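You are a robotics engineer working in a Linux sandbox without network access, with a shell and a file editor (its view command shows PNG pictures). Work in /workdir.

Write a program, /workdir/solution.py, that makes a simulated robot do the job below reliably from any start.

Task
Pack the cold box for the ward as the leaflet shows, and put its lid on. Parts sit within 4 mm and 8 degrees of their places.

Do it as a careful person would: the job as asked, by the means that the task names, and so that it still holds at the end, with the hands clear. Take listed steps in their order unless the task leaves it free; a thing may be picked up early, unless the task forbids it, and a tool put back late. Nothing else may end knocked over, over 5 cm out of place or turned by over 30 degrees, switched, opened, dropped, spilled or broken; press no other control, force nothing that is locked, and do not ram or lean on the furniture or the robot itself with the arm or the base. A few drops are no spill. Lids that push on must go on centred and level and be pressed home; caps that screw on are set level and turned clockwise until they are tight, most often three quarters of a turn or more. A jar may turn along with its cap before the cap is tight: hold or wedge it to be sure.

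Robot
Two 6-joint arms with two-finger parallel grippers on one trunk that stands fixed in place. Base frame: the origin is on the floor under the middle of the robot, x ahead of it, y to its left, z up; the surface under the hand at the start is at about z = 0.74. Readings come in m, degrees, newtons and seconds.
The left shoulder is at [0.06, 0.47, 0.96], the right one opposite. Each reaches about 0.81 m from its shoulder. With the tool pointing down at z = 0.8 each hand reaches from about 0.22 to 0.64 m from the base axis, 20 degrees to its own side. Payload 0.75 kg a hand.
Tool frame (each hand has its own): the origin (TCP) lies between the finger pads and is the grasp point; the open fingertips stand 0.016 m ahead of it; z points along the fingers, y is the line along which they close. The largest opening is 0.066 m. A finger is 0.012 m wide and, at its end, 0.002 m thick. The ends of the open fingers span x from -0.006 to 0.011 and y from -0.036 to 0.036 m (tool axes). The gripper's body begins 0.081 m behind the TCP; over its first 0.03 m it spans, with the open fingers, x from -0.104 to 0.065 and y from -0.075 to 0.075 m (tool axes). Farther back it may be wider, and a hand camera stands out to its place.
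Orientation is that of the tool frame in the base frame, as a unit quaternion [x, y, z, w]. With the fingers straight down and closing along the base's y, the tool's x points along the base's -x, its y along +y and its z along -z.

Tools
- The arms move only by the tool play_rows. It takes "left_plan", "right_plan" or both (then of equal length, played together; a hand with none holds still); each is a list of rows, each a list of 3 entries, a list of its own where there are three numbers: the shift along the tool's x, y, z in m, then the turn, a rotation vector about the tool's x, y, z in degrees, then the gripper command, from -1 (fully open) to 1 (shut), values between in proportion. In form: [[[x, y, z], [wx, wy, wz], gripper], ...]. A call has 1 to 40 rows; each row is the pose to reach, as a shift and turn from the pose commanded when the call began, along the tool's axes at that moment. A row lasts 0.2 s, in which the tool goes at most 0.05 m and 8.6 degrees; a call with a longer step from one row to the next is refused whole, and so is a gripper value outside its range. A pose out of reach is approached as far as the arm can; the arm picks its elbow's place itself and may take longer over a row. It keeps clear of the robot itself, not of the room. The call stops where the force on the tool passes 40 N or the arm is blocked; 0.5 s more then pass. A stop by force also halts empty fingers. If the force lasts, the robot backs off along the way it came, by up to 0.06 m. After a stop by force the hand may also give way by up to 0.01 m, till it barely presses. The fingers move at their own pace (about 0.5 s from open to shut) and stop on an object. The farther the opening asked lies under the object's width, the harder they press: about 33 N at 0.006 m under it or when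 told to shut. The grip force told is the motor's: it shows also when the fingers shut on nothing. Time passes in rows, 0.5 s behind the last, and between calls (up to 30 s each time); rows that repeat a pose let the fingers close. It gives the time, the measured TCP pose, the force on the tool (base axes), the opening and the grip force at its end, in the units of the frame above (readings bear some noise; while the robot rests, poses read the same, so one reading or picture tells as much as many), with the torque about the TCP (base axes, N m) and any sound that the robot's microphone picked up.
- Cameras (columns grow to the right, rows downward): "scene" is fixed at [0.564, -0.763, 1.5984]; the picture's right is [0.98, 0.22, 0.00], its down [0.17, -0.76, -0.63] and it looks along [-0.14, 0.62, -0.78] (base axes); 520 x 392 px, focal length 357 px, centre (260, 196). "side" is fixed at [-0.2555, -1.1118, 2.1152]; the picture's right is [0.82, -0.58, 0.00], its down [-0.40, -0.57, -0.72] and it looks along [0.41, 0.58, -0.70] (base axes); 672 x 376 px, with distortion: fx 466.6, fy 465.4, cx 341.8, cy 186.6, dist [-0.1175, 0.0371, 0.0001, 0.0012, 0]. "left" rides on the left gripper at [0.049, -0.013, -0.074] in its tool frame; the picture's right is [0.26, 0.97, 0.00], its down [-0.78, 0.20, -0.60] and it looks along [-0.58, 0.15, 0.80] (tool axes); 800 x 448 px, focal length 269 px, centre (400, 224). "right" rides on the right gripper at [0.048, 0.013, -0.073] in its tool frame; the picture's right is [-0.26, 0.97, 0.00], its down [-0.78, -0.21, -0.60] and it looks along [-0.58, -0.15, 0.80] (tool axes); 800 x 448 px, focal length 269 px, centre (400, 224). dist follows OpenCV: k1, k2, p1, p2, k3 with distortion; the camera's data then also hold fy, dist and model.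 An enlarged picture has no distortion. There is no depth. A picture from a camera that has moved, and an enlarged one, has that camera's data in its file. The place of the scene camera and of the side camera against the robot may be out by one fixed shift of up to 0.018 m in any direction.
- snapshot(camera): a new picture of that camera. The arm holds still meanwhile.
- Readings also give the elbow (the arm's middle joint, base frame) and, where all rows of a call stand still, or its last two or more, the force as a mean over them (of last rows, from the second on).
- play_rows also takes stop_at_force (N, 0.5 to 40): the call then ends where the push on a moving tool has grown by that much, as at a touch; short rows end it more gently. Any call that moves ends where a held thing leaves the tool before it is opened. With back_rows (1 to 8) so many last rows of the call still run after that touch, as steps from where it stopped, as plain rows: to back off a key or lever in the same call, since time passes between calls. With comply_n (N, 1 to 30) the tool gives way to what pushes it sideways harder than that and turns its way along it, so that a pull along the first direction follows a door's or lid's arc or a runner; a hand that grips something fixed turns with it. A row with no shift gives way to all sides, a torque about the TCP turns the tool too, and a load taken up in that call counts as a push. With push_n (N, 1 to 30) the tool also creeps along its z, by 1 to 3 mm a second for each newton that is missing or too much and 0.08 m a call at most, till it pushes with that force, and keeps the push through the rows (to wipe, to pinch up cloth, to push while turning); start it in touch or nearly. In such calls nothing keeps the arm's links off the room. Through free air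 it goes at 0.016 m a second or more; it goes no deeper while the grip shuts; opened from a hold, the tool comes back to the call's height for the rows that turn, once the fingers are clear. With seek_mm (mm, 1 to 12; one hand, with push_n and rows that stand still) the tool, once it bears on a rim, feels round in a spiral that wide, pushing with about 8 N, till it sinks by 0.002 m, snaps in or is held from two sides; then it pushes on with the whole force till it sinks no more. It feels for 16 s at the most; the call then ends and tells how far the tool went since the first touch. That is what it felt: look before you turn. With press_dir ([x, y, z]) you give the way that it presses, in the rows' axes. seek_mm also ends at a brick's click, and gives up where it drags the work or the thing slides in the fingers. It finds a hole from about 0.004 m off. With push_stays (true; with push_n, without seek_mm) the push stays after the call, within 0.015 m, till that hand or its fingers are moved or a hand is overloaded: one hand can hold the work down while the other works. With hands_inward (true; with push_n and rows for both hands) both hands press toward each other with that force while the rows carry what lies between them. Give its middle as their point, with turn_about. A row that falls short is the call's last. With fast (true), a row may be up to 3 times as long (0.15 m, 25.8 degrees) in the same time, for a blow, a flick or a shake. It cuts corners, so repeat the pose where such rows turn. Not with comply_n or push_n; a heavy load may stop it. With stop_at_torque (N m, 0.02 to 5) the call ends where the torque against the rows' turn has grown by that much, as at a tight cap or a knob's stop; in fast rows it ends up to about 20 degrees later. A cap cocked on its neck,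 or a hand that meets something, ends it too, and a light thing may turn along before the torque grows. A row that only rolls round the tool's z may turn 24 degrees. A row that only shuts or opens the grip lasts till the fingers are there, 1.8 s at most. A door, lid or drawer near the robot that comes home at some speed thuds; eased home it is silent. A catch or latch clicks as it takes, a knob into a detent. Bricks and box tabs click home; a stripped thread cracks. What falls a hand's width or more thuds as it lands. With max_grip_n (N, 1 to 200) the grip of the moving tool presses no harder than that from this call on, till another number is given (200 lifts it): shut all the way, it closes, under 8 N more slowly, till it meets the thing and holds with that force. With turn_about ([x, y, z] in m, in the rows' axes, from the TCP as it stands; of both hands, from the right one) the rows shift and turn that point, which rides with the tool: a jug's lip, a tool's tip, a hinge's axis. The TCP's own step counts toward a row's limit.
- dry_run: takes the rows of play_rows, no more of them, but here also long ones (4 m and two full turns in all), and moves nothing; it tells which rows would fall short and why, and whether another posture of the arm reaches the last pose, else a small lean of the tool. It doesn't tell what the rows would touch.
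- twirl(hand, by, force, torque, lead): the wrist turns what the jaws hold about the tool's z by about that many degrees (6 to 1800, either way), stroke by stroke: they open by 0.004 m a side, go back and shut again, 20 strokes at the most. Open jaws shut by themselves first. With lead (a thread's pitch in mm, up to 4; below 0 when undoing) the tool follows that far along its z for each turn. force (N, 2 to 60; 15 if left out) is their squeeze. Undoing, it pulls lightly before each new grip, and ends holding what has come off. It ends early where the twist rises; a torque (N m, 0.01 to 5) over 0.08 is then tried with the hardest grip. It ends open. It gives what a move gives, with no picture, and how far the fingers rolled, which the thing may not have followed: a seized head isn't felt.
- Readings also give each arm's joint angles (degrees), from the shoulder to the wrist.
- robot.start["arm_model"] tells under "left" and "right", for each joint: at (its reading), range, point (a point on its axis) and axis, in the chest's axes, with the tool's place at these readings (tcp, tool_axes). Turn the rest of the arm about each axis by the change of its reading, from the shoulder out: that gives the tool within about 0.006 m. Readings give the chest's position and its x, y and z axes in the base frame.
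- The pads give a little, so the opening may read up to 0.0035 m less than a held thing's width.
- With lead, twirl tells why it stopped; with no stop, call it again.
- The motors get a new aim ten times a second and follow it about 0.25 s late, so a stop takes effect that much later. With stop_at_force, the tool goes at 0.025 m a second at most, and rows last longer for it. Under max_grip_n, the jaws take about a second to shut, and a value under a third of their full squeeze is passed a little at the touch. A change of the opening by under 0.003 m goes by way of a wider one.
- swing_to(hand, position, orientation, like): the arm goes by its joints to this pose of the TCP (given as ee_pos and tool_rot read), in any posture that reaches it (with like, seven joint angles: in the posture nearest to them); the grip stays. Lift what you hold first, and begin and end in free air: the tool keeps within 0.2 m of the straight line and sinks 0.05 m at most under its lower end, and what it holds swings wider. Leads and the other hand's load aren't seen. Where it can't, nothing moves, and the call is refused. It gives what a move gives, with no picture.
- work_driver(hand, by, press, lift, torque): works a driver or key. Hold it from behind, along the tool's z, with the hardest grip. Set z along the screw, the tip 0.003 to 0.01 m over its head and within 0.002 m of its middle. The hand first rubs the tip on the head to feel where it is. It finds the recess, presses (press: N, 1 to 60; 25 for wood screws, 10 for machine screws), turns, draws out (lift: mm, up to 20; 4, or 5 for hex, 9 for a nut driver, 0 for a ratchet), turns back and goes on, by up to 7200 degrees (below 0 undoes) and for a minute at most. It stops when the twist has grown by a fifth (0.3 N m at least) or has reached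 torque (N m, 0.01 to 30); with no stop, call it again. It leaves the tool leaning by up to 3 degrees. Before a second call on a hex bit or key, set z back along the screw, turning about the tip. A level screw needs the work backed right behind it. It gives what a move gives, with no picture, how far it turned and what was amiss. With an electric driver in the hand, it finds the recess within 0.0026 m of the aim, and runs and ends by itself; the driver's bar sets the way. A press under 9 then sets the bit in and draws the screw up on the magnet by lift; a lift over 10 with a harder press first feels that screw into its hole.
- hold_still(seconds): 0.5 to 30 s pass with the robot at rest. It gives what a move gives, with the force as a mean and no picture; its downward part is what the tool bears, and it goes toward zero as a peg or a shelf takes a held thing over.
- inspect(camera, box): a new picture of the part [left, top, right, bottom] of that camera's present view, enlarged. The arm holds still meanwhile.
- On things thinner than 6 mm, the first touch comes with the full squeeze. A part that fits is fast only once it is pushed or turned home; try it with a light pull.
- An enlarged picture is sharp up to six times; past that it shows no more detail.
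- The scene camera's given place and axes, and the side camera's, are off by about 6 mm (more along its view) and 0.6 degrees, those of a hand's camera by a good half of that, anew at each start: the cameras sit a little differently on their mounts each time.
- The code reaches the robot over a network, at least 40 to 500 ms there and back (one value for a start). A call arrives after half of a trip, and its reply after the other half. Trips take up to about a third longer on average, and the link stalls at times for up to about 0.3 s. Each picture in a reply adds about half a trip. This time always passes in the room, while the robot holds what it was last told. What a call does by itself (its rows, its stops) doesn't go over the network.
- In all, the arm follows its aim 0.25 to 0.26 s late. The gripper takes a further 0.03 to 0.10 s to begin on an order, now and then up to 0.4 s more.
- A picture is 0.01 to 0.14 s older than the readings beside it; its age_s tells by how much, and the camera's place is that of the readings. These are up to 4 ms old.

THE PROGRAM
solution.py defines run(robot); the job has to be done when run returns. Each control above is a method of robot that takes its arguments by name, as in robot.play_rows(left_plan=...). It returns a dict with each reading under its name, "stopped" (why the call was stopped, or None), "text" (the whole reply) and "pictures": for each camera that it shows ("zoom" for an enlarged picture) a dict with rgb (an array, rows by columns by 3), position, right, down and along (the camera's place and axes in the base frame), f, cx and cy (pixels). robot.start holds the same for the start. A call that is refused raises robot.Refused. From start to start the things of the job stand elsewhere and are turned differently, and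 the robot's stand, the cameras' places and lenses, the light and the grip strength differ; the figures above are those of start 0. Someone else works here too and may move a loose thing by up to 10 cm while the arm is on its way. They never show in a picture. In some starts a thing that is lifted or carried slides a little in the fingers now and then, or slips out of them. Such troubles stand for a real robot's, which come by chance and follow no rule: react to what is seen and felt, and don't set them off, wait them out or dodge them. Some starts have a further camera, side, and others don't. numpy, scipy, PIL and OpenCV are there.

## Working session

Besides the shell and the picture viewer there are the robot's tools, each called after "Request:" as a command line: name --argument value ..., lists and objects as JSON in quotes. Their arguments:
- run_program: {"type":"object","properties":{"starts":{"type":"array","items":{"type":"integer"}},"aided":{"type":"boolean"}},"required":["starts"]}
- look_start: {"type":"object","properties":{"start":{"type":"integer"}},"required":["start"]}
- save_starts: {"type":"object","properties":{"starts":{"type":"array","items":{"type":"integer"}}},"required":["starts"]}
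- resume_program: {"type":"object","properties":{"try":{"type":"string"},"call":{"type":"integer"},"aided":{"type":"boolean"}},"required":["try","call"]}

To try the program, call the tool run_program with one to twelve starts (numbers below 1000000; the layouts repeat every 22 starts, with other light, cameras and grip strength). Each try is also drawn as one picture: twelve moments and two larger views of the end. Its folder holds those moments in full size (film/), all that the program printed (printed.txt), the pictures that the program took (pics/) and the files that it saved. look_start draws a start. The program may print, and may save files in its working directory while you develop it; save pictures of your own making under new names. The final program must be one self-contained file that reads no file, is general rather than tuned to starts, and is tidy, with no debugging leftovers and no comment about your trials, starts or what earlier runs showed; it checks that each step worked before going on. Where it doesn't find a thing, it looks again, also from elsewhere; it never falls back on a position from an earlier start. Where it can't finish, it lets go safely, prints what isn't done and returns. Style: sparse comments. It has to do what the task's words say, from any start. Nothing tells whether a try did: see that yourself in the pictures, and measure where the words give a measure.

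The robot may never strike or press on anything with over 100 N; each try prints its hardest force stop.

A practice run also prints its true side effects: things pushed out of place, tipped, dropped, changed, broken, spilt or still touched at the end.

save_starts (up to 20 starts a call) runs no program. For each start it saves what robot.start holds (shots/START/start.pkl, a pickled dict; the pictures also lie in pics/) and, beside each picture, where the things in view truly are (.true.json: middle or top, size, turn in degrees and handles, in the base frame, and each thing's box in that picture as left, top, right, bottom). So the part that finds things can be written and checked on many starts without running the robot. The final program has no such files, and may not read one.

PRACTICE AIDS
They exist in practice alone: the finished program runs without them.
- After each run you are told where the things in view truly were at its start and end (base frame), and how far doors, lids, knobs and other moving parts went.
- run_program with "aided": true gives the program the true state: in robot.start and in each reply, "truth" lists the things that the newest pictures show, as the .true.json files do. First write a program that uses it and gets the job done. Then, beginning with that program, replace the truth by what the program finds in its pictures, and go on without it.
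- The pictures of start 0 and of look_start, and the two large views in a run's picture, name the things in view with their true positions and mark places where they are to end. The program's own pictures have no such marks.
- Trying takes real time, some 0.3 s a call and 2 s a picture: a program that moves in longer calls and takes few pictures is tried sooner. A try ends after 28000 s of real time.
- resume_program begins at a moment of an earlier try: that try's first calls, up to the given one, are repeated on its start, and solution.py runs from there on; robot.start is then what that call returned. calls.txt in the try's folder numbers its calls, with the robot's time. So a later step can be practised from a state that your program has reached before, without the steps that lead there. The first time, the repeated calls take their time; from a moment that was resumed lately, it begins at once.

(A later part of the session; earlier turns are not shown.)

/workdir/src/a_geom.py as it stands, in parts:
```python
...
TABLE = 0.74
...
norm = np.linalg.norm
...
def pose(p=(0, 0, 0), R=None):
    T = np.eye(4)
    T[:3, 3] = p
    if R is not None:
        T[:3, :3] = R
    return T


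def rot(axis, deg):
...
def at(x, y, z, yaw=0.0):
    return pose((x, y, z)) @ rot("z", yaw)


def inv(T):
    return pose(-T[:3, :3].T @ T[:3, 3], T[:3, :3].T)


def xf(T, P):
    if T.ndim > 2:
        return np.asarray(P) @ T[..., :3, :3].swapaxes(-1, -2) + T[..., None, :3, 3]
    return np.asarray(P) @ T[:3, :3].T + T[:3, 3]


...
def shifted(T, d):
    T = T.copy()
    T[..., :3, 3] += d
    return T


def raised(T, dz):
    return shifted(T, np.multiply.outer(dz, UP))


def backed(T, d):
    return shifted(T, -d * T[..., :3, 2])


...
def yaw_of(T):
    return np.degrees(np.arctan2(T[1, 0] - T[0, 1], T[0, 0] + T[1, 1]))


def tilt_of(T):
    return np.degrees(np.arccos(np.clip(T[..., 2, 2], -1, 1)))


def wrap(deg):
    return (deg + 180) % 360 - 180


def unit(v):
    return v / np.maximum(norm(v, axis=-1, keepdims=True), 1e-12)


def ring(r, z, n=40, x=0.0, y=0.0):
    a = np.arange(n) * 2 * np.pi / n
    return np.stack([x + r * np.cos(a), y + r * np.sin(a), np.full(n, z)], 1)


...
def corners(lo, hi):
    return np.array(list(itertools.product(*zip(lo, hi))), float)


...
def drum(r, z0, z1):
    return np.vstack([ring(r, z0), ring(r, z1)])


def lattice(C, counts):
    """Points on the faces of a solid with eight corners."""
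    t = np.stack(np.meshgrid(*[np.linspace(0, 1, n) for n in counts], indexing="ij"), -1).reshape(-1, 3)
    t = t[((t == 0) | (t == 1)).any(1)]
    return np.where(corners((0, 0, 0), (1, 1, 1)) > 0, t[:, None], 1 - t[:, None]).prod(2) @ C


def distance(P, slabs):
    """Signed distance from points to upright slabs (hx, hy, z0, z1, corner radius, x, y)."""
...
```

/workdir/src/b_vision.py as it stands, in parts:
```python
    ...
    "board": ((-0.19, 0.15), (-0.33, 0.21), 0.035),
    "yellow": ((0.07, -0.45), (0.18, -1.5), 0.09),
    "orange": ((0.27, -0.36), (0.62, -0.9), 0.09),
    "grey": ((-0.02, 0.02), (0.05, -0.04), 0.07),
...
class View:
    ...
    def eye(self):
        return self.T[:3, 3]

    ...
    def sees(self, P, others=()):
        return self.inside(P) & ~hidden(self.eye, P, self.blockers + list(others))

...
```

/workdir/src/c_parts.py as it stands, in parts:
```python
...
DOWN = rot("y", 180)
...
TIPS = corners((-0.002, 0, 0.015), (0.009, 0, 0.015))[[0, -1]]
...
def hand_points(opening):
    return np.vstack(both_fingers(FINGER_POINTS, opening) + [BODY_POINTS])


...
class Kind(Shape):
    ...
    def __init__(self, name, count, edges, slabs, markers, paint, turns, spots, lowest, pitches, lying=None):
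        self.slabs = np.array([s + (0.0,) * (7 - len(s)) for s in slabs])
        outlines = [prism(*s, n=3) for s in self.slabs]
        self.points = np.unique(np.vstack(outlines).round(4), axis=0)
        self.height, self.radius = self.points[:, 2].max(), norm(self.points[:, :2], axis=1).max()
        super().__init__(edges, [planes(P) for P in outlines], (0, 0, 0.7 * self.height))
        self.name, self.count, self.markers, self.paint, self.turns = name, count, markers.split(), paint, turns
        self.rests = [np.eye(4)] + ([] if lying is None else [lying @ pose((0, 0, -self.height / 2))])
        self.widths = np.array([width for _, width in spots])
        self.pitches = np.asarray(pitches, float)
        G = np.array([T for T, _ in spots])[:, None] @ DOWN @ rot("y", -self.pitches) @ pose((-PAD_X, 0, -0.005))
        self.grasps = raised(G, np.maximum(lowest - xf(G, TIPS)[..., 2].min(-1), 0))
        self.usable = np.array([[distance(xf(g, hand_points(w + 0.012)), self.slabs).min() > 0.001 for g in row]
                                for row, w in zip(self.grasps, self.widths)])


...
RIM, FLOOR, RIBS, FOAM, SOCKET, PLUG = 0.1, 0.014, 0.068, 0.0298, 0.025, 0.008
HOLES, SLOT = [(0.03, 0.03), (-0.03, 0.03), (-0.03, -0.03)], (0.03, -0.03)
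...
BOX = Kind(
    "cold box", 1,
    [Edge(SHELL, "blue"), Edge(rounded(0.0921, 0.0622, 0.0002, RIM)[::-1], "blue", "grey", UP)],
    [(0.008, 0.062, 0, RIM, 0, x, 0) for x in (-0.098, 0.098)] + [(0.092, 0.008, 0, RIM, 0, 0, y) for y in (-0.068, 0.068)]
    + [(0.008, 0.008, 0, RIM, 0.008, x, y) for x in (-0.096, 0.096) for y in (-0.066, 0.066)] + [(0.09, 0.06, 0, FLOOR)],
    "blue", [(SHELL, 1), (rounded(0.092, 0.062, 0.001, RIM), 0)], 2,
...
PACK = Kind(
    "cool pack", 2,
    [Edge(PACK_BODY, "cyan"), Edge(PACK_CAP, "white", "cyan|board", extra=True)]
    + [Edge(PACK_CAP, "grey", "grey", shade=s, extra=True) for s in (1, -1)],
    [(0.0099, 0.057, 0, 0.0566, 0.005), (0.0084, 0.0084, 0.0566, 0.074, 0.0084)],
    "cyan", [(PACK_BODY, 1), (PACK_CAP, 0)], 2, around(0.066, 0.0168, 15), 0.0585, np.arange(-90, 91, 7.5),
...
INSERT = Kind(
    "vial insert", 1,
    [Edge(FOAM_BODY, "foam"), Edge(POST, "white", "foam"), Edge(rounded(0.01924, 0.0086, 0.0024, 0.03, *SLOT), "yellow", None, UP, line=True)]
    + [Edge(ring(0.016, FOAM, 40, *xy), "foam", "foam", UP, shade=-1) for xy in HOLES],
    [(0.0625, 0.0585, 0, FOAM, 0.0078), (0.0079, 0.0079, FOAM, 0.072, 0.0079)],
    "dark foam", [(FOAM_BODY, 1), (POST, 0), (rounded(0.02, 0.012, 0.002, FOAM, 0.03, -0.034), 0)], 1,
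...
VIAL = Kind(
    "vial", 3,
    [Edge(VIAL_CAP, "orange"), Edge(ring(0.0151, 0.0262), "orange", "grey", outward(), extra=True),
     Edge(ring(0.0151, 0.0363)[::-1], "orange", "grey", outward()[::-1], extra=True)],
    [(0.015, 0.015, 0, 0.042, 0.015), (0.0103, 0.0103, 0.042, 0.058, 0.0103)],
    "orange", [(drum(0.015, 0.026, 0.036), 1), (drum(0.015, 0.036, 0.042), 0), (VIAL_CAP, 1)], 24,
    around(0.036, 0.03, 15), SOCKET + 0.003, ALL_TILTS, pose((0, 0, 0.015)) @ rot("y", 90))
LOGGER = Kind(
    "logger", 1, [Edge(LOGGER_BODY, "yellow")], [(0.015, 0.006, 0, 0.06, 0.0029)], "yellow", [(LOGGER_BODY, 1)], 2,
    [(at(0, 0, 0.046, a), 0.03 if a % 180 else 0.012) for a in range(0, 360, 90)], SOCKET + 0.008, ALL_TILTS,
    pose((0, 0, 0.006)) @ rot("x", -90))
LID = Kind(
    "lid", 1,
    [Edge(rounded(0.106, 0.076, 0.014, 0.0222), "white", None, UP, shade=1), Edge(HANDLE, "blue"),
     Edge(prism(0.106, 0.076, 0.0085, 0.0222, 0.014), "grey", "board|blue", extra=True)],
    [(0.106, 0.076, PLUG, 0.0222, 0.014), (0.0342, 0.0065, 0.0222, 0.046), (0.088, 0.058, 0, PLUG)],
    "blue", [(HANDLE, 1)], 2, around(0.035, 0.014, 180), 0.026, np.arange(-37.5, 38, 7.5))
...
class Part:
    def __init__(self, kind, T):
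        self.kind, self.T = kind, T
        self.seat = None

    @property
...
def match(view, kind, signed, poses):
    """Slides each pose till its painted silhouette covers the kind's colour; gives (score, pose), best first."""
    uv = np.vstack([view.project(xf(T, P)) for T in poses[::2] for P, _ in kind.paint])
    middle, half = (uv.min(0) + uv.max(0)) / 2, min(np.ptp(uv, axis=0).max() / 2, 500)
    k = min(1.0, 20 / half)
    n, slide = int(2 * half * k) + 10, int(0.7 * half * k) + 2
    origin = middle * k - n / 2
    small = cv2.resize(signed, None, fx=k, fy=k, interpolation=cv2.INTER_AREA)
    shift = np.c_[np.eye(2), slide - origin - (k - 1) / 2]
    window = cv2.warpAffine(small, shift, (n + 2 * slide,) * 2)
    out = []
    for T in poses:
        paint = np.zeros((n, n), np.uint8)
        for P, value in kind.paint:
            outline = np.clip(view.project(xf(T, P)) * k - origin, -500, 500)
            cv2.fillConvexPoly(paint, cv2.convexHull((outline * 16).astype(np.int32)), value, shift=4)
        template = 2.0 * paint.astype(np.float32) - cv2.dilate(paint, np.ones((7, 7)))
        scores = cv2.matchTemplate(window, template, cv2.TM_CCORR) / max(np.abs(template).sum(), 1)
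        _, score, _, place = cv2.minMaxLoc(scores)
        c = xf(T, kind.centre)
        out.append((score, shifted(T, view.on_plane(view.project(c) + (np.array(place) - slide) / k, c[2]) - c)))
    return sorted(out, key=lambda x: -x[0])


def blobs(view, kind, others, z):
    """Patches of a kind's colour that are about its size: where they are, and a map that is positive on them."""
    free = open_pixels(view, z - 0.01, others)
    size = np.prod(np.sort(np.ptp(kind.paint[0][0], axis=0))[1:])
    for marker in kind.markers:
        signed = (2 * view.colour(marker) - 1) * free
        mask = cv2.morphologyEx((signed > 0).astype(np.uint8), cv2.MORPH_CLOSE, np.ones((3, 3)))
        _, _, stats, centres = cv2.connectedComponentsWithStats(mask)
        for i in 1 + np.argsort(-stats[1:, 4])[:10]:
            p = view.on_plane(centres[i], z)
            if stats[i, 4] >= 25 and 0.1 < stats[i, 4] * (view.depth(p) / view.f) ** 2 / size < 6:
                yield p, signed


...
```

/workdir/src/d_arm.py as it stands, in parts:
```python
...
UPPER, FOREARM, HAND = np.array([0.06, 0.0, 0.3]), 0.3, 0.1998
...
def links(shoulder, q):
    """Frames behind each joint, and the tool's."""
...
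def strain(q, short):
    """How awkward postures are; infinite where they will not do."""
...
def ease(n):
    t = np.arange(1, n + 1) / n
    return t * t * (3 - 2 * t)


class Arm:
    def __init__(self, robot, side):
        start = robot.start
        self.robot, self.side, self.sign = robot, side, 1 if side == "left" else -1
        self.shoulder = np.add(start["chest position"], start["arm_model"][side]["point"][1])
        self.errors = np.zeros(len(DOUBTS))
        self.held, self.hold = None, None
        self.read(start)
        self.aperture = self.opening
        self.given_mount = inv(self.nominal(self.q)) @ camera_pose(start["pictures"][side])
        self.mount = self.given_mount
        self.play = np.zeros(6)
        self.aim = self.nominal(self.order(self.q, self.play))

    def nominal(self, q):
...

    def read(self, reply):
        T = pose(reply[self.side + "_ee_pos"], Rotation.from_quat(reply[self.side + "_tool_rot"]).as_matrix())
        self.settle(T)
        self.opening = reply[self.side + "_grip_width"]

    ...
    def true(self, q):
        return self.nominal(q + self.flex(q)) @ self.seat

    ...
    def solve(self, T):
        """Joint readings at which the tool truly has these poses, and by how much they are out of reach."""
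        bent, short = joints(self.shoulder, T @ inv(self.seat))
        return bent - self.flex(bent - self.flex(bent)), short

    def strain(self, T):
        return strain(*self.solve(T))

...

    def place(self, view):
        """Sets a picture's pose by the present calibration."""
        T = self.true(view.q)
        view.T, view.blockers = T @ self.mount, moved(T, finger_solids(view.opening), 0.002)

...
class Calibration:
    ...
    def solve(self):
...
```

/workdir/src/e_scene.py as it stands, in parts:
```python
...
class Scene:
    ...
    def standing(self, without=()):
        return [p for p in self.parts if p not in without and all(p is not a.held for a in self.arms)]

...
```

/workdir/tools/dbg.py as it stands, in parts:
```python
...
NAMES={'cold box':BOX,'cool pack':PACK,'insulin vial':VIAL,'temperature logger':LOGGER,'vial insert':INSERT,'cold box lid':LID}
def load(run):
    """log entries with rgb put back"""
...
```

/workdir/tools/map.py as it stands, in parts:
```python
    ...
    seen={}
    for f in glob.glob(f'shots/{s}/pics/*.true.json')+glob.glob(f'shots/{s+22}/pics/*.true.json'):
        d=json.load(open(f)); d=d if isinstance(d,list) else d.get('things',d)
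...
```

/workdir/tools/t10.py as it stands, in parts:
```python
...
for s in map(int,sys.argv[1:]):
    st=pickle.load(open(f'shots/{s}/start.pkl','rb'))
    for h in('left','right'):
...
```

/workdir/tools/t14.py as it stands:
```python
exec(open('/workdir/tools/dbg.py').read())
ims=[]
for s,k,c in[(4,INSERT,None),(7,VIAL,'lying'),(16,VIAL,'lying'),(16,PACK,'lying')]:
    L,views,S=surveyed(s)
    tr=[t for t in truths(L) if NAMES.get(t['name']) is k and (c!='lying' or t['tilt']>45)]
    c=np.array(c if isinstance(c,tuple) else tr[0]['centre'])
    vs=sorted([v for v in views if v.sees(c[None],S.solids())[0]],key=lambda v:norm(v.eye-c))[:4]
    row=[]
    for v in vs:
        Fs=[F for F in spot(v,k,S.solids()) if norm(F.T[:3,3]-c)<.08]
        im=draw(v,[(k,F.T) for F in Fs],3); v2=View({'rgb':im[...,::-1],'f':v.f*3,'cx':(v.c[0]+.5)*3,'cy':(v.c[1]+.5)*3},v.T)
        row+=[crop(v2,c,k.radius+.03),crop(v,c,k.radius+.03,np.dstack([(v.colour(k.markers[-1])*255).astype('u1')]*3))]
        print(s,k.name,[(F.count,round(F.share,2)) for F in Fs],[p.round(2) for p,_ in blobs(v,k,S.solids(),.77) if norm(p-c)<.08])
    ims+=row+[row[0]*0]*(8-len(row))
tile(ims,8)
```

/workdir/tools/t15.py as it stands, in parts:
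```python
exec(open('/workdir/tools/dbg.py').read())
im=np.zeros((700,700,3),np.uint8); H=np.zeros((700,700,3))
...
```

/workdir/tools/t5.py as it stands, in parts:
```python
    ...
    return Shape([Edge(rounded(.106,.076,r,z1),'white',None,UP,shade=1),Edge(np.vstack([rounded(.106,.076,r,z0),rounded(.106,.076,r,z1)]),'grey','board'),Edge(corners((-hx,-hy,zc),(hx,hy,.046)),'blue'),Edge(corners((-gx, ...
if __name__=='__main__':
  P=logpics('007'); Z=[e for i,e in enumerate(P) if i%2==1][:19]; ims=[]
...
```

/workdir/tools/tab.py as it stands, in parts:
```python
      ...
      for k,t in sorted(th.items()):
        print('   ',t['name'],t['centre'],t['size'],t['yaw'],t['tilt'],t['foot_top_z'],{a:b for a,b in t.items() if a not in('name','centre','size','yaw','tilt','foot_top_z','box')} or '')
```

View /workdir/view/a.png

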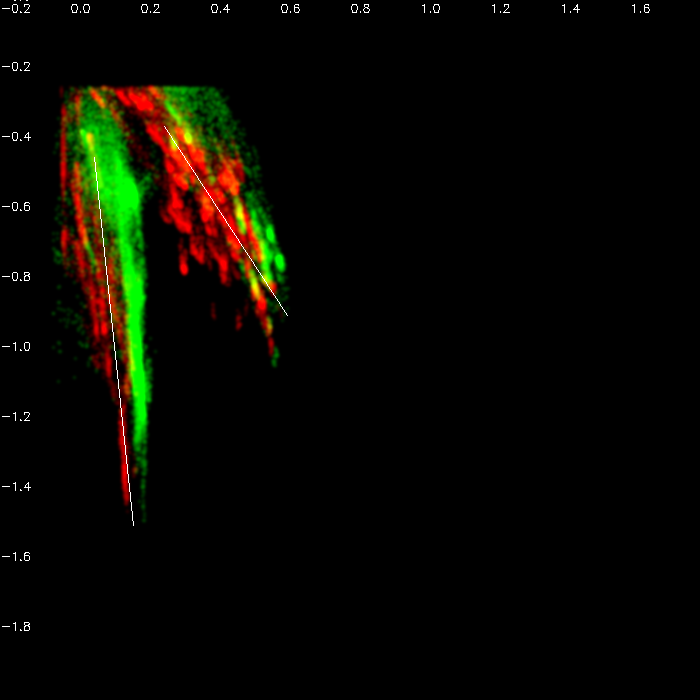

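```bash
cd /workdir && python3 - <<'E'
s=open('/workdir/src/b_vision.py').read()
s=s.replace('"orange": ((0.27, -0.36), (0.62, -0.9), 0.09)','"orange": ((0.23, -0.29), (0.6, -0.9), 0.1)').replace('"yellow": ((0.07, -0.45), (0.18, -1.5), 0.09)','"yellow": ((0.08, -0.48), (0.19, -1.5), 0.09)')
open('/workdir/src/b_vision.py','w').write(s)
s=open('/workdir/src/c_parts.py').read()
s=s.replace('''        for P, value in kind.paint:
''','''        for P, value in kind.paint[::1 if xf(inv(T), view.eye)[2] > 0.03 else -1]:
''')
s=s.replace('''"orange", [(drum(0.015, 0.026, 0.036), 1),''','''"orange", [(drum(0.015, 0, 0.026), 0), (drum(0.015, 0.026, 0.036), 1),''')
s=s.replace('''np.ptp(kind.paint[0][0], axis=0)''','''np.ptp(next(P for P, value in kind.paint if value), axis=0)''')
s=s.replace('''0.1 < stats''','''0.08 < stats''')
open('/workdir/src/c_parts.py','w').write(s)
E
python3 tools/t14.py | grep vial | grep -v insert;  python3 tools/t12.py 3 5 7 16 17 20 -v | grep -E "True|start|parts" | awk '{printf "%s%s", $0, (/parts/?"\n":" |")}' | sed 's/  */ /g; s/True//g'
```

```text
7 vial [(19, 0.83)] [array([0.37, 0.3 , 0.77])]
7 vial [(22, 0.96)] [array([0.37, 0.29, 0.77]), array([0.34, 0.3 , 0.77])]
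7 vial [(22, 0.96)] [array([0.37, 0.31, 0.77])]
7 vial [] [array([0.34, 0.3 , 0.77])]
16 vial [(17, 0.77)] [array([0.73, 0.15, 0.77]), array([0.75, 0.15, 0.77])]
16 vial [(13, 0.72)] [array([0.73, 0.15, 0.77]), array([0.75, 0.15, 0.77])]
16 vial [(12, 0.92)] [array([0.73, 0.14, 0.77])]
16 vial [(19, 0.83)] [array([0.72, 0.13, 0.77]), array([0.75, 0.13, 0.77])]
start 3 sightings 8 label -0.99 1.7 s | lid [ 0.5848 -0.1167 0.7692] 554 0  | vial insert [0.6445 0.4977 0.7761] 170 0  | cool pack [ 0.4093 -0.0793 0.7788] 134 0  | cool pack [ 0.5281 -0.2784 0.7815] 108 0  | vial [0.5425 0.2533 0.7723] 51 0  | vial [0.4202 0.3026 0.7711] 42 0  | vial [0.412 0.4011 0.7571] 40 90  | logger [0.4478 0.1083 0.7722] 66 0  | parts 9 10.0 s
start 5 sightings 9 label -1.59 1.8 s | lid [ 0.5785 -0.1144 0.7697] 524 0  | vial insert [0.6327 0.4564 0.7807] 130 4  | cool pack [ 0.6378 -0.2965 0.7814] 84 1  | cool pack [ 0.5417 -0.3745 0.7781] 48 1  | vial [0.4268 0.118 0.7713] 59 1  | vial [0.413 0.3854 0.7567] 46 90  | vial [0.4222 0.4935 0.7699] 38 0  | logger [0.4413 0.0306 0.7731] 40 0  | parts 9 8.9 s
start 7 sightings 9 label -3.91 1.6 s | lid [ 0.5191 -0.2731 0.7694] 477 0  | vial insert [0.6035 0.286 0.7828] 283 4  | cool pack [ 0.5044 -0.3784 0.7819] 56 0  | cool pack [ 0.593 -0.5655 0.7786] 54 0  | vial [ 0.3722 -0.0232 0.771 ] 57 0  | vial [0.3688 0.2962 0.7569] 39 91  | vial [0.4745 0.3554 0.7707] 38 0  | logger [0.31 0.2128 0.7708] 58 0  | parts 9 9.0 s
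start 16 sightings 9 label 3.95 1.5 s | lid [ 0.5737 -0.2241 0.7688] 550 0  | vial insert [0.6383 0.3402 0.7812] 126 4  | cool pack [ 0.5481 -0.3307 0.7813] 94 0  | cool pack [ 0.4063 -0.4024 0.7513] 51 90  | cool pack [ 0.4318 -0.4018 0.7803] -4 0  | vial [0.3749 0.2204 0.7708] 70 0  | vial [ 0.4446 -0.0998 0.7712] 47 1  | vial [0.7222 0.1438 0.7574] 31 91  | logger [0.4075 0.3343 0.7714] 63 1  | parts 9 10.1 s
start 17 sightings 10 label -3.78 1.6 s | lid [ 0.5323 -0.1683 0.7695] 464 0  | vial insert [0.5092 0.4243 0.7813] 184 3  | vial insert [ 0.5292 -0.6278 0.7773] -26 0  | cool pack [ 0.5084 -0.2752 0.7798] 120 0  | cool pack [ 0.5561 -0.4084 0.7794] 44 1  | vial [0.598 0.2235 0.7716] 68 1  | vial [0.3187 0.2184 0.7696] 56 0  | vial [0.5514 0.3239 0.7716] 38 1  | vial [0.3149 0.1489 0.7581] 5 90  | logger [0.4135 0.2102 0.7417] 92 90  | parts 9 9.8 s
start 20 sightings 7 label -2.43 1.6 s | lid [ 0.5268 -0.0756 0.7714] 606 0  | vial insert [0.5876 0.4968 0.7803] 182 3  | cool pack [ 0.5531 -0.2298 0.7838] 128 0  | cool pack [ 0.5649 -0.3517 0.7789] 47 1  | vial [0.6554 0.1563 0.7694] 60 1  | vial [0.5719 0.2522 0.7708] 49 1  | vial [0.3821 0.4954 0.7699] 44 1  | logger [0.6103 0.0408 0.771 ] 92 1  | parts 9 9.7 s
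```

```bash
cd /workdir && cat > src/f_plan.py <<'E'


# ---------------------------------------------------------------- planning

APPROACH, HOVER, CARRY = 0.06, RIM + 0.025, 0.04
SLACK, RELEASE = 0.024, 0.009
REGRASP = 3.0


def clearance(P, parts):
    """Least distance from each set of points to the parts, up to 0.04 m."""
    flat = P.reshape(-1, 3)
    d = np.full(len(flat), 0.04)
    for part in parts:
        near = np.flatnonzero(((flat - part.centre) ** 2).sum(1) < (np.hypot(part.kind.radius, part.kind.height / 2) + 0.04) ** 2)
        d[near] = np.minimum(d[near], distance(xf(inv(part.T), flat[near]), part.kind.slabs))
    return d.reshape(P.shape[:-1]).min(-1)


def crowding(paths, openings, parts, margin):
    """Cost of the nearness of the hand to the parts and the table, for arrays of poses that it passes."""
    c = np.zeros(openings.shape)
    for opening in np.unique(openings):
        some, P = openings == opening, hand_points(opening)
        W = [xf(G[some], P) for G in paths]
        c[some] = np.min([clearance(w, parts) for w in W] + [W[0][:, P[:, 2] < -0.02, 2].min(1) - TABLE - 0.004], 0)
    return np.where(c < margin / 5, np.inf, (2 * np.maximum(1 - c / margin, 0)) ** 2)


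def posture(arm, G, rise):
    """Cost of holding something at these tool poses and above them."""
    return arm.strain(G) + 0.5 * arm.strain(raised(G, rise)) + ((180 - tilt_of(G)) / 35) ** 2


def grasp_poses(kind, T):
    """Tool poses for a part, lifted where the fingertips would meet the ground, and what that costs."""
    G = T @ kind.grasps
    tips = xf(G, TIPS)[..., 2].min(-1) - np.abs(G[..., 2, 1]) * (kind.widths[:, None] + SLACK) / 2
    lift = np.maximum(xf(T, kind.points)[:, 2].min() + 0.002 - tips, 0)
    return raised(G, lift), np.where(kind.usable & (np.abs(G[..., 2, 1]) < 0.35), (lift / 0.005) ** 2, np.inf)


def table_costs(arm, kind, T, parts=None, only=True):
    """Cost of each grasp for taking a part from this pose or leaving it there; without parts, a quick guess."""
    G, cost = grasp_poses(kind, T)
    ok = np.isfinite(cost) & only & (tilt_of(G) > 120)
    cost = np.where(ok, cost, np.inf)
    cost[ok] += posture(arm, G[ok], CARRY) + 0.3 * arm.strain(backed(G[ok], APPROACH))
    if parts is not None:
        ok = np.isfinite(cost)
        paths = [backed(G[ok], d) for d in (0, 0.02, 0.04, APPROACH)] + [raised(G[ok], CARRY)]
        cost[ok] += crowding(paths, (kind.widths[:, None] + 0 * ok)[ok] + SLACK, parts, 0.012)
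    return cost


def folded(kind, cost):
    """Costs of grasps with the part turned the best of its equal ways."""
    return np.min([np.roll(cost, k * len(cost) // kind.turns, 0) for k in range(kind.turns)], 0)


class Seat:
    """A part's place in the box's frame; guides is the height above it at which the part meets a narrow entry."""

    def __init__(self, kind, T, guides, neighbours):
        self.kind, self.T, self.guides, self.part = kind, T, guides, None
        self.neighbours = [Part(BOX, np.eye(4))] + [Part(s.kind, s.T) for s in neighbours]
        self.rise = HOVER - T[2, 3]
        self.ease = np.where(kind.usable & (np.abs(kind.pitches) < 46), (np.minimum(kind.pitches, 0) / 20) ** 2, np.inf)
        ok = np.isfinite(self.ease)
        self.ease[ok] += self.crowding(T @ kind.grasps[ok], (kind.widths[:, None] + 0 * ok)[ok])

    def crowding(self, G, widths):
        return crowding([raised(G, dz) for dz in (0, 0.01, 0.025)], widths + RELEASE, self.neighbours, 0.007)

    def costs(self, arm, box):
        cost, ok = self.ease.copy(), np.isfinite(self.ease)
        cost[ok] += posture(arm, box @ self.T @ self.kind.grasps[ok], self.rise)
        return folded(self.kind, cost)


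def seats_of_box():
    seats = [Seat(PACK, at(x, 0, FLOOR), [RIBS - FLOOR], []) for x in (-0.0785, 0.0785)]
    seats.append(Seat(INSERT, at(0, 0, FLOOR), [RIM - FLOOR, RIBS - FLOOR], seats))
    level = FLOOR + FOAM - SOCKET
    vials = [Part(VIAL, at(*xy, level)) for xy in HOLES]
    seats += [Seat(VIAL, v.T, [SOCKET], seats + [u for u in vials if u is not v]) for v in vials]
    seats.append(Seat(LOGGER, at(*SLOT, level), [SOCKET], seats))
    return seats + [Seat(LID, at(0, 0, RIM - PLUG), [PLUG], [])]


class Move:
    """Taking a part with one grasp and leaving it at a pose on the table, or with none, in its seat."""

    def __init__(self, arm, part, costs, target=None):
        self.arm, self.part, self.target, self.cost = arm, part, target, costs.min()
        self.index = np.unravel_index(costs.argmin(), costs.shape)
        self.width = part.kind.widths[self.index[0]]


def drag_path(A, B, n=8):
    """Poses of the box on its way; it turns mostly towards the end."""
    turn = wrap(yaw_of(B) - yaw_of(A))
    return np.array([shifted(A @ rot("z", turn * t * t), t * (B - A)[:3, 3] * [1, 1, 0]) for t in np.linspace(0, 1, n)])


class Planner:
    def __init__(self, scene):
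        self.scene, self.arms, self.seats = scene, scene.arms, seats_of_box()
        self.box_goal, self.reserved = None, []

    def free(self, kind):
        return [s for s in self.seats if s.kind is kind and s.part is None]

    def seat_costs(self, arm, kind):
        box = self.scene.box.T if self.box_goal is None else self.box_goal
        return np.min([s.costs(arm, box) for s in self.free(kind)], 0)

    def choose(self, kind):
        """The best next move that brings a part of this kind to its seat, or nearer to it."""
        parts = [p for p in self.scene.of(kind) if p.seat is None]
        picks = [(a, p, table_costs(a, kind, p.T, self.scene.standing([p])) + p.misses) for p in parts for a in self.arms]
        moves = [Move(a, p, c + self.seat_costs(a, kind)) for a, p, c in picks]
        if min(m.cost for m in moves) > REGRASP + 2:
            moves += self.stagings(*min(picks, key=lambda x: x[2].min()))
        return min(moves, key=lambda m: m.cost)

    def aside(self, part):
        picks = [(a, part, table_costs(a, part.kind, part.T, self.scene.standing([part])) + part.misses) for a in self.arms]
        return min((m for pick in picks for m in self.stagings(*pick)), key=lambda m: m.cost, default=None)

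    def free_spots(self, part):
        """Points on the bare table with room for a part."""
        room = cv2.distanceTransform((self.scene.bare > 0).astype(np.uint8), cv2.DIST_L2, 5) * CELL
        P, room = CELLS[::3, ::4].reshape(-1, 3), room[::3, ::4].ravel()
        P = P[(room > part.kind.radius + 0.025) & (P[:, 0] < 0.6) & (np.abs(P[:, 1]) < 0.5)]
        others = self.scene.standing([part]) + self.reserved
        around = P[:, None] + np.vstack([ring(r * part.kind.radius, 0.015, 16) for r in (0.5, 1)])
        return P[clearance(around, others) > 0.035]

    def stagings(self, arm, part, pick):
        """Moves that leave a part on the table, where it is easier to take it on to its seat."""
        kind, others = part.kind, self.scene.standing([part]) + self.reserved
        if not np.isfinite(pick.min()):
            return []
        stand = np.where(np.abs(kind.pitches) < 53, 2 * REGRASP + (kind.pitches / 35) ** 2, np.inf)
        onward = {a: np.minimum(self.seat_costs(a, kind), stand) for a in self.arms}

        def move(T, parts, only):
            here = pick + table_costs(arm, kind, T, parts, pick < pick.min() + 5)
            if not np.isfinite(here.min()):
                return Move(arm, part, here, T)
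            rest = min((table_costs(a, kind, T, parts, c < only) + c).min() for a, c in onward.items())
            return Move(arm, part, here + rest + REGRASP + 2 * norm(T[:3, 3] - part.T[:3, 3]), T)

        spots = self.free_spots(part)
        spots = spots[np.argsort(np.sin(np.arange(len(spots)) * 12.9))[:60]]
        for rest in kind.rests:
            upright = rest is kind.rests[0]
            yaws = range(0, 360 // (kind.turns if upright else 1), 30)
            only = min(c.min() for c in onward.values()) + 3 if upright else np.inf
            moves = sorted((move(at(*p, yaw) @ rest, None, only) for p in spots for yaw in yaws), key=lambda m: m.cost)
            moves = [m for m in (move(m.target, others, np.inf) for m in moves[:10]) if np.isfinite(m.cost)]
            if moves:
                return moves
        return []

    def box_plan(self):
        """Where to drag the box so that both hands work well in it: (move, parts in the way), or None to leave it."""
        scene, box = self.scene, self.scene.box
        loose = [p for p in scene.standing([box]) if p.seat is None]
        picks = {(a, p): table_costs(a, p.kind, p.T) for a in self.arms for p in loose}
        holds = {a: table_costs(a, BOX, box.T, loose) + box.misses for a in self.arms}
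        rough = cv2.distanceTransform((scene.bare >= 0).astype(np.uint8), cv2.DIST_L2, 5) * CELL
        outline = lattice(corners((-0.102, -0.072, 0.012), (0.102, 0.072, 0.012)), (15, 11, 1))[:165]
        cell = lambda P: tuple(np.clip(np.rint((P - CELLS[0, 0])[..., k] / CELL).astype(int), 0, rough.shape[k] - 1) for k in (0, 1))

        def work(T):
            total = 0.0
            for seat in (s for s in self.seats if s.part is None):
                costs = {a: seat.costs(a, T) for a in self.arms}
                direct = [(picks[a, p] + costs[a]).min() - min(picks[b, p].min() for b in self.arms if np.isfinite(picks[a, p].min()) or True)
                          for a in self.arms for p in loose if p.kind is seat.kind and np.isfinite(picks[a, p].min())]
                total += min(direct + [REGRASP + c.min() for c in costs.values()] + [50])
            return total

        best, least = None, work(box.T) - 1.5
        for x, y, turn in itertools.product(np.arange(0.33, 0.47, 0.03), np.arange(-0.12, 0.13, 0.04), range(-60, 61, 15)):
            path = drag_path(box.T, at(x, y, TABLE, yaw_of(box.T) + turn))
            swept = xf(path, outline)
            room = rough[cell(swept)].min(1)
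            if room[-1] < 0.025 or room.min() < min(0.015, room[0]):
                continue
            gaps = [(p, clearance(swept, [p])) for p in loose]
            in_way = [p for p, c in gaps if c[1:].min() < min(0.018, c[0] - 0.002) or c[-1] < 0.025]
            cost = (turn / 45) ** 2 + sum(1.5 + 25 * p.kind.radius for p in in_way)
            moves = [Move(a, box, c + 0.5 * table_costs(a, BOX, path[-1], only=np.isfinite(c)), path[-1]) for a, c in holds.items()]
            move = min(moves, key=lambda m: m.cost)
            cost += 0.3 * move.cost
            if cost < least and cost + work(path[-1]) < least:
                best, least = (move, in_way), cost + work(path[-1])
        return best

    def margins(self, arm, Q):
        """How far the hand and its load keep from everything at these postures."""
        P = hand_points(max(arm.opening, arm.aperture))
        if arm.held is not None:
            P = np.vstack([P, xf(arm.hold, arm.held.kind.skin)])
        W = xf(arm.true(Q), P)
        other = next(a for a in self.arms if a is not arm).body()
        mine = arm.body(Q)
        apart = norm(mine[:, :, None] - other, axis=-1).min((1, 2)) - 0.075
        far_side = (0.72 + 0.5 * (W[..., 2] - TABLE) - W[..., 0]).min(1)
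        return np.min([clearance(W, self.scene.standing()), W[..., 2].min(1) - TABLE - 0.01, apart, far_side], 0)

    def route(self, arm, goal):
        """Postures by which the arm gets to a goal posture clear of everything."""
        def above(q):
            Q = arm.solve(raised(np.array([arm.true(q)] * 3), np.array([0.04, 0.09, 0.15])))[0]
            return [[]] + [[x] for x in Q[np.isfinite(strain(Q, 0))]]

        best, most = None, -np.inf
        options = sorted(itertools.product(enumerate(above(arm.q)), enumerate(above(goal))), key=lambda x: x[0][0] + x[1][0])
        for stations in [a + b + [goal] for (_, a), (_, b) in options] + [above(arm.q)[-1] + [arm.home] + above(goal)[-1] + [goal]]:
            Q = np.array([arm.q] + stations)
            Q = np.vstack([np.linspace(a, b, 3 + int(np.abs(b - a) @ [0.6, 0.6, 0.5, 0.2, 0.25, 0.1])) for a, b in zip(Q, Q[1:])])
            c, p = self.margins(arm, Q), arm.true(Q)[:, :3, 3]
            need = np.min([0.03 + 0 * c] + [c[k] - 0.003 + 0.15 * norm(p - p[k], axis=1) for k in (0, -1)], 0)
            if (c - need).min() >= 0:
                return stations
            if (c - need).min() > most:
                best, most = stations, (c - need).min()
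        return best

    def viewpoint(self, arms, points, span, shun=(), without=(), slant=0):
        """An arm and a posture from which its camera sees the points well, from about this far."""
        target, solids, best = points.mean(0), self.scene.solids(without, -0.002), (np.inf, None, None)
        turns = (rot("z", np.arange(0.0, 360, 15))[:, None] @ DOWN @ rot("y", -np.arange(-25.0, 51, 15))).reshape(-1, 4, 4)
        for arm in arms:
            solids_now = solids + next(a for a in self.arms if a is not arm).solids()
            aims = xf(arm.mount, span * unit(np.array([(u, -0.3, 1.0) for u in (-0.4, 0.0, 0.4)])))
            T = np.vstack([shifted(turns, target - turns[:, :3, :3] @ aim) for aim in aims])
            Q, short = arm.solve(T)
            cost = strain(Q, np.maximum(short - 0.06, 0)) + 20 * short + np.abs(Q - arm.q).max(1) / 150
            sight = unit((T @ arm.mount)[:, :3, 3] - target)
            cost += ((np.degrees(np.arccos(sight[:, 2])) - slant) / 30) ** 2 + sum(3 * (sight @ s > 0.9) for s in shun)
            order = [k for k in np.argsort(cost)[:60] if np.isfinite(cost[k])]
            for k, margin in zip(order, self.margins(arm, Q[order]) if order else []):
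                if margin > 0.03 and cost[k] < best[0]:
                    total = cost[k] + 8 * (1 - arm.would_see(Q[k], points, solids_now).mean())
                    best = min(best, (total, arm, Q[k]), key=lambda x: x[0])
        return best[1:]
E
python3 - <<'E'
s=open('/workdir/src/d_arm.py').read()
s=s.replace('''        self.mount = self.given_mount
        self.play''','''        self.mount = self.given_mount
        self.lens = View(start["pictures"][side])
        self.home = self.solve(self.station(0.34, 0.5, 1.02, -90, -10))[0]
        self.play''')
s=s.replace('''    def read(self, reply):''','''    def station(self, x, y, z, yaw, pitch):
        """A tool pose given for the left arm, mirrored for the right."""
        return at(x, y * self.sign, z, yaw * self.sign) @ DOWN @ rot("y", -pitch)

    def body(self, q=None):
        """Centres of balls of about 0.03 m that fill the forearm and the hand."""
        frames = links(self.shoulder, self.q if q is None else q)
        forearm = [(0, 0, z) for z in np.arange(0, FOREARM + 0.01, 0.05)]
        return np.concatenate([xf(frames[2], forearm), xf(frames[-1], HAND_BALLS)], -2)

    def read(self, reply):''')
s=s.replace('''    def place(self, view):''','''    def would_see(self, q, points, solids):
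        self.lens.q, self.lens.opening = q, self.opening
        self.place(self.lens)
        return self.lens.sees(points, solids)

    def place(self, view):''')
open('/workdir/src/d_arm.py','w').write(s)
s=open('/workdir/src/c_parts.py').read()
s=s.replace('''WEDGE = ''','''HAND_BALLS = [(0, 0, -0.01), (0, 0, -0.15), (0.045, 0, -0.09), (-0.078, 0, -0.115)] + [(0, y, z) for y in (-0.05, 0, 0.05) for z in (-0.05, -0.09)]
WEDGE = ''',1)
s=s.replace('''        super().__init__(edges, [planes''','''        self.skin = np.vstack([lattice(corners(P.min(0), P.max(0)), 2 + (np.ptp(P, axis=0) / 0.02).astype(int)) for P in outlines])
        super().__init__(edges, [planes''')
s=s.replace('''        self.seat = None
''','''        self.seat, self.misses = None, np.zeros(kind.usable.shape)
''')
open('/workdir/src/c_parts.py','w').write(s)
s=open('/workdir/src/f_plan.py').read()
s=s.replace("min(picks[b, p].min() for b in self.arms if np.isfinite(picks[a, p].min()) or True)","min(picks[b, p].min() for b in self.arms)")
open('/workdir/src/f_plan.py','w').write(s)
E
cat > tools/sim.py <<'E'
"""planner only, on true layouts"""
import time
exec(open('/workdir/tools/dbg.py').read())
def layout(s):
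    seen={}
    for f in glob.glob(f'shots/{s}/pics/*.true.json')+glob.glob(f'shots/{s+22}/pics/*.true.json'):
        d=json.load(open(f)); d=d if isinstance(d,list) else d.get('things',d)
        for t in d:
            if not any(u['name']==t['name'] and norm(np.subtract(u['centre'],t['centre']))<.02 for u in seen.values()): seen[len(seen)]=t
    class R: start=pickle.load(open(f'shots/{s}/start.pkl','rb'))
    arms=[Arm(R,h) for h in('left','right')]; S=Scene(arms); S.bare[:]=1; S.bare[CELLS[...,0]<.19]=-1
    for t in seen.values():
        k=NAMES.get(t['name'])
        if k:
            if t['tilt']>45: T=at(*t['centre'][:2],t['foot_top_z'][0] if k is not VIAL else TABLE,t['yaw']+(90 if k is VIAL and s!=16 else -90 if k is VIAL else 0))@k.rests[1]
            else: T=at(*t['centre'],t['yaw'])@pose((0,0,-k.height/2))
            S.parts.append(Part(k,T))
        elif 'board' in t['name']:
            Q=xf(inv(at(*t['centre'],t['yaw'])),CELLS); S.bare[(abs(Q[...,0])<t['size'][0]/2)&(abs(Q[...,1])<t['size'][1]/2)]=-1
    S.box=S.of(BOX)[0]
    for a in arms: a.q=a.home
    return S
def say(m): 
    k=m.part.kind; G=m.part.T@k.grasps[m.index]
    return '%s%s p%d c%.1f%s'%(k.name.split()[-1],m.arm.side[0].upper(),k.pitches[m.index[1]],m.cost,'' if m.target is None else '>(%.2f,%.2f%s)'%(*m.target[:2,3],' lying' if tilt_of(m.target)>45 else ''))
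if __name__=='__main__':
  for s in map(int,sys.argv[1:]):
    S=layout(s); t=time.time(); P=Planner(S); out=[]
    if s==int(sys.argv[1]): print([(x.kind.name,int(np.isfinite(x.ease).sum()),round(x.ease.min(),2)) for x in P.seats],time.time()-t)
    plan=P.box_plan()
    if plan:
        m,way=plan; P.box_goal=m.target; P.reserved=[Part(BOX,T) for T in drag_path(S.box.T,m.target)]
        for p in way:
            a=P.aside(p)
            if a is None: out.append('CANNOT '+p.kind.name); continue
            out.append('aside '+say(a)); p.T=a.target
        out.append(say(m)+' yaw %.0f>%.0f'%(yaw_of(S.box.T),yaw_of(m.target))); S.box.T=m.target; P.reserved=[]; P.box_goal=None
    for k in(PACK,INSERT,VIAL,LOGGER,LID):
        for n in range(9):
            if not P.free(k) or not [p for p in S.of(k) if p.seat is None]: break
            m=P.choose(k); out.append(say(m))
            if not np.isfinite(m.cost): out.append('FAIL'); break
            if m.target is not None: m.part.T=m.target
            else:
                seat=min(P.free(k),key=lambda x:x.costs(m.arm,S.box.T)[m.index]); seat.part=m.part; m.part.seat=seat; m.part.T=S.box.T@seat.T
    print(s,'n=%d %.0fs'%(len(S.parts),time.time()-t),' | '.join(out),flush=True)
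E
python3 tools/sim.py 0 3 4 16
```

```text
[('cool pack', 0, np.float64(inf)), ('cool pack', 0, np.float64(inf)), ('vial insert', 0, np.float64(inf)), ('vial', 0, np.float64(inf)), ('vial', 0, np.float64(inf)), ('vial', 0, np.float64(inf)), ('logger', 0, np.float64(inf)), ('lid', 0, np.float64(inf))] 1.329904317855835
0 n=9 83s packR p-7 c9.7>(0.30,-0.42) | packR p0 c9.6>(0.30,-0.26) | packR p0 c9.0>(0.30,-0.26) | packR p0 c9.0>(0.30,-0.26) | packR p0 c9.0>(0.30,-0.26) | packR p0 c9.0>(0.30,-0.26) | packR p0 c9.0>(0.30,-0.26) | packR p0 c9.0>(0.30,-0.26) | packR p0 c9.0>(0.30,-0.26) | insertL p7 c9.5>(0.48,0.38) | insertL p0 c9.0>(0.48,0.38) | insertL p0 c9.0>(0.48,0.38) | insertL p0 c9.0>(0.48,0.38) | insertL p0 c9.0>(0.48,0.38) | insertL p0 c9.0>(0.48,0.38) | insertL p0 c9.0>(0.48,0.38) | insertL p0 c9.0>(0.48,0.38) | insertL p0 c9.0>(0.48,0.38) | vialL p0 c9.3>(0.36,0.14) | vialL p0 c9.0>(0.36,0.14) | vialL p0 c9.0>(0.36,0.14) | vialL p0 c9.0>(0.36,0.14) | vialL p0 c9.0>(0.36,0.14) | vialL p0 c9.0>(0.36,0.14) | vialL p0 c9.0>(0.36,0.14) | vialL p0 c9.0>(0.36,0.14) | vialL p0 c9.0>(0.36,0.14) | loggerL p-135 cinf | FAIL | lidL p-37 cinf | FAIL
3 n=9 91s packR p0 c9.4>(0.54,-0.42) | packR p0 c9.1>(0.36,-0.10) | packR p0 c9.0>(0.54,-0.42) | packR p0 c9.0>(0.54,-0.42) | packR p0 c9.0>(0.54,-0.42) | packR p0 c9.0>(0.54,-0.42) | packR p0 c9.0>(0.54,-0.42) | packR p0 c9.0>(0.54,-0.42) | packR p0 c9.0>(0.54,-0.42) | insertL p7 c10.2>(0.33,0.18) | insertL p0 c9.0>(0.33,0.18) | insertL p0 c9.0>(0.33,0.18) | insertL p0 c9.0>(0.33,0.18) | insertL p0 c9.0>(0.33,0.18) | insertL p0 c9.0>(0.33,0.18) | insertL p0 c9.0>(0.33,0.18) | insertL p0 c9.0>(0.33,0.18) | insertL p0 c9.0>(0.33,0.18) | vialL p0 c9.4>(0.42,0.30) | vialL p0 c9.0>(0.42,0.30) | vialL p0 c9.0>(0.42,0.30) | vialL p0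 c9.0>(0.42,0.30) | vialL p0 c9.0>(0.42,0.30) | vialL p0 c9.0>(0.42,0.30) | vialL p0 c9.0>(0.42,0.30) | vialL p0 c9.0>(0.42,0.30) | vialL p0 c9.0>(0.42,0.30) | loggerL p15 c10.4>(0.39,0.02) | loggerL p0 c9.0>(0.39,0.02) | loggerL p0 c9.0>(0.39,0.02) | loggerL p0 c9.0>(0.39,0.02) | loggerL p0 c9.0>(0.39,0.02) | loggerL p0 c9.0>(0.39,0.02) | loggerL p0 c9.0>(0.39,0.02) | loggerL p0 c9.0>(0.39,0.02) | loggerL p0 c9.0>(0.39,0.02) | lidR p-22 c11.8>(0.33,-0.46) | lidR p-7 c9.5>(0.33,-0.46) | lidR p-7 c9.5>(0.33,-0.46) | lidR p-7 c9.5>(0.33,-0.46) | lidR p-7 c9.5>(0.33,-0.46) | lidR p-7 c9.5>(0.33,-0.46) | lidR p-7 c9.5>(0.33,-0.46) | lidR p-7 c9.5>(0.33,-0.46) | lidR p-7 c9.5>(0.33,-0.46)
4 n=9 93s packR p0 c9.1>(0.57,-0.46) | packR p0 c9.0>(0.57,-0.46) | packR p0 c9.0>(0.57,-0.46) | packR p0 c9.0>(0.57,-0.46) | packR p0 c9.0>(0.57,-0.46) | packR p0 c9.0>(0.57,-0.46) | packR p0 c9.0>(0.57,-0.46) | packR p0 c9.0>(0.57,-0.46) | packR p0 c9.0>(0.57,-0.46) | insertL p15 c10.7>(0.33,0.06) | insertL p0 c9.0>(0.33,0.06) | insertL p0 c9.0>(0.33,0.06) | insertL p0 c9.0>(0.33,0.06) | insertL p0 c9.0>(0.33,0.06) | insertL p0 c9.0>(0.33,0.06) | insertL p0 c9.0>(0.33,0.06) | insertL p0 c9.0>(0.33,0.06) | insertL p0 c9.0>(0.33,0.06) | vialL p0 c9.2>(0.42,0.18) | vialL p0 c9.4>(0.39,0.26) | vialL p0 c9.0>(0.39,0.26) | vialL p0 c9.0>(0.39,0.26) | vialL p0 c9.0>(0.39,0.26) | vialL p0 c9.0>(0.39,0.26) | vialL p0 c9.0>(0.39,0.26) | vialL p0 c9.0>(0.39,0.26) | vialL p0 c9.0>(0.39,0.26) | loggerL p22 c10.8>(0.42,-0.02) | loggerR p7 c9.4>(0.42,-0.02) | loggerR p7 c9.2>(0.42,-0.02) | loggerR p7 c9.2>(0.42,-0.02) | loggerR p7 c9.2>(0.42,-0.02) | loggerR p7 c9.2>(0.42,-0.02) | loggerR p7 c9.2>(0.42,-0.02) | loggerR p7 c9.2>(0.42,-0.02) | loggerR p7 c9.2>(0.42,-0.02) | lidR p-7 c10.0>(0.36,-0.50) | lidR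 p-7 c9.3>(0.36,-0.50) | lidR p-7 c9.3>(0.36,-0.50) | lidR p-7 c9.3>(0.36,-0.50) | lidR p-7 c9.3>(0.36,-0.50) | lidR p-7 c9.3>(0.36,-0.50) | lidR p-7 c9.3>(0.36,-0.50) | lidR p-7 c9.3>(0.36,-0.50) | lidR p-7 c9.3>(0.36,-0.50)
16 n=9 90s packR p0 c9.5>(0.36,-0.22) | packR p0 c9.0>(0.36,-0.22) | packR p0 c9.0>(0.36,-0.22) | packR p0 c9.0>(0.36,-0.22) | packR p0 c9.0>(0.36,-0.22) | packR p0 c9.0>(0.36,-0.22) | packR p0 c9.0>(0.36,-0.22) | packR p0 c9.0>(0.36,-0.22) | packR p0 c9.0>(0.36,-0.22) | insertL p7 c9.5>(0.57,0.46) | insertL p0 c9.0>(0.57,0.46) | insertL p0 c9.0>(0.57,0.46) | insertL p0 c9.0>(0.57,0.46) | insertL p0 c9.0>(0.57,0.46) | insertL p0 c9.0>(0.57,0.46) | insertL p0 c9.0>(0.57,0.46) | insertL p0 c9.0>(0.57,0.46) | insertL p0 c9.0>(0.57,0.46) | vialL p0 c9.1>(0.39,0.18) | vialL p0 c9.0>(0.39,0.18) | vialL p0 c9.0>(0.39,0.18) | vialL p0 c9.0>(0.39,0.18) | vialL p0 c9.0>(0.39,0.18) | vialL p0 c9.0>(0.39,0.18) | vialL p0 c9.0>(0.39,0.18) | vialL p0 c9.0>(0.39,0.18) | vialL p0 c9.0>(0.39,0.18) | loggerL p0 c9.2>(0.39,0.34) | loggerL p0 c9.1>(0.39,0.34) | loggerL p0 c9.1>(0.39,0.34) | loggerL p0 c9.1>(0.39,0.34) | loggerL p0 c9.1>(0.39,0.34) | loggerL p0 c9.1>(0.39,0.34) | loggerL p0 c9.1>(0.39,0.34) | loggerL p0 c9.1>(0.39,0.34) | loggerL p0 c9.1>(0.39,0.34) | lidL p-37 cinf | FAIL
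```

```bash
cd /workdir && python3 - <<'E'
s=open('/workdir/src/f_plan.py').read()
s=s.replace('''def crowding(paths, openings, parts, margin):''','''def crowding(paths, openings, parts, margin, ground=TABLE):''').replace("2].min(1) - TABLE - 0.004], 0)","2].min(1) - ground - 0.004], 0)")
s=s.replace("widths + RELEASE, self.neighbours, 0.007)","widths + RELEASE, self.neighbours, 0.007, 0)")
open('/workdir/src/f_plan.py','w').write(s)
s=open('/workdir/tools/sim.py').read()
s=s.replace("range(9):","range(k.count+3):")
open('/workdir/tools/sim.py','w').write(s)
E
python3 tools/sim.py 0 3 4 16; python3 - <<'E'
exec(open('/workdir/tools/dbg.py').read())
for x in seats_of_box()[1:]:
    if x.kind is INSERT or x.kind is LID or x.T[1,3]<0 and x.kind is VIAL: continue
    print(x.kind.name,x.T[:3,3]); ok=np.abs(x.kind.pitches)<46
    for j in np.flatnonzero(ok): print('%4d '%x.kind.pitches[j]+''.join('.' if not np.isfinite(c) else '%d'%min(9,round(c)) for c in x.ease[:,j]))
E
```

```text
[('cool pack', 9, np.float64(0.65)), ('cool pack', 9, np.float64(0.65)), ('vial insert', 210, np.float64(0.0)), ('vial', 10, np.float64(0.95)), ('vial', 10, np.float64(0.95)), ('vial', 10, np.float64(0.95)), ('logger', 9, np.float64(0.0)), ('lid', 22, np.float64(0.0))] 1.3079795837402344
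0 n=9 3s boxR p0 c0.1>(0.33,0.00) yaw -177>168 | packR p-7 c1.7 | packR p-7 c2.4 | insertL p7 c0.2 | vialL p0 c1.1 | vialL p7 c1.1 | vialL p15 c1.5 | loggerL p15 c1.8 | lidR p0 c0.2
3 n=9 14s aside loggerL p-15 c5.0>(0.24,-0.02) | boxL p7 c0.2>(0.33,0.12) yaw -90>-105 | packL p22 c2.5 | packR p0 c6.4>(0.33,-0.10) | packL p22 c2.3 | insertL p7 c0.7 | vialL p0 c1.1 | vialL p7 c1.4 | vialL p-97 c13.7>(0.41,0.31 lying) | vialL p82 c12.8>(0.39,0.35 lying) | vialL p90 c12.5>(0.39,0.35 lying) | vialL p90 c12.5>(0.39,0.35 lying) | loggerL p0 c0.2 | lidR p30 c1.9
4 n=9 6s aside loggerL p-15 c5.3>(0.27,0.18) | boxL p15 c0.6>(0.33,0.04) yaw -176>-161 | packR p-7 c1.6 | packR p30 c3.5 | insertL p15 c1.7 | vialL p0 c1.0 | vialL p7 c1.4 | vialL p7 c1.5 | loggerL p0 c0.2 | lidR p7 c0.5
16 n=9 7s boxL p15 c0.4>(0.33,0.00) yaw 1>16 | packR p-7 c1.6 | packR p82 c20.4>(0.27,-0.40 lying) | packR p52 c11.1>(0.48,-0.50) | packR p22 c2.4 | insertL p7 c1.5 | vialL p0 c1.0 | vialR p0 c1.3 | vialL p-135 cinf | FAIL | loggerL p7 c0.6 | lidR p7 c0.2
cool pack [0.0785 0.     0.014 ]
 -45 ........................
 -37 ........................
 -30 ............4...........
 -22 ............3...........
 -15 ............1...........
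  -7 ............1...........
   0 ........................
   7 ........................
  15 1.......................
  22 1.......................
  30 1.......................
  37 2.......................
  45 2.......................
vial [0.03   0.03   0.0188]
 -45 ........................
 -37 ........................
 -30 ........................
 -22 ...............32.......
 -15 ................2.......
  -7 .................12.....
   0 ..................1.....
   7 .....21.................
  15 .....11.................
  22 ........................
  30 ........................
  37 ........................
  45 ........................
vial [-0.03    0.03    0.0188]
 -45 ........................
 -37 ........................
 -30 ........................
 -22 ....................23..
 -15 ....................2...
  -7 ..................21....
   0 ..................1.....
   7 ......12................
  15 ......11................
  22 ........................
  30 ........................
  37 ........................
  45 ........................
logger [ 0.03   -0.03    0.0188]
 -45 ....
 -37 ....
 -30 ....
 -22 ....
 -15 .3..
  -7 .1.3
   0 .0.0
   7 .0.0
  15 ...0
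  22 ...2
  30 ....
  37 ....
  45 ....
```

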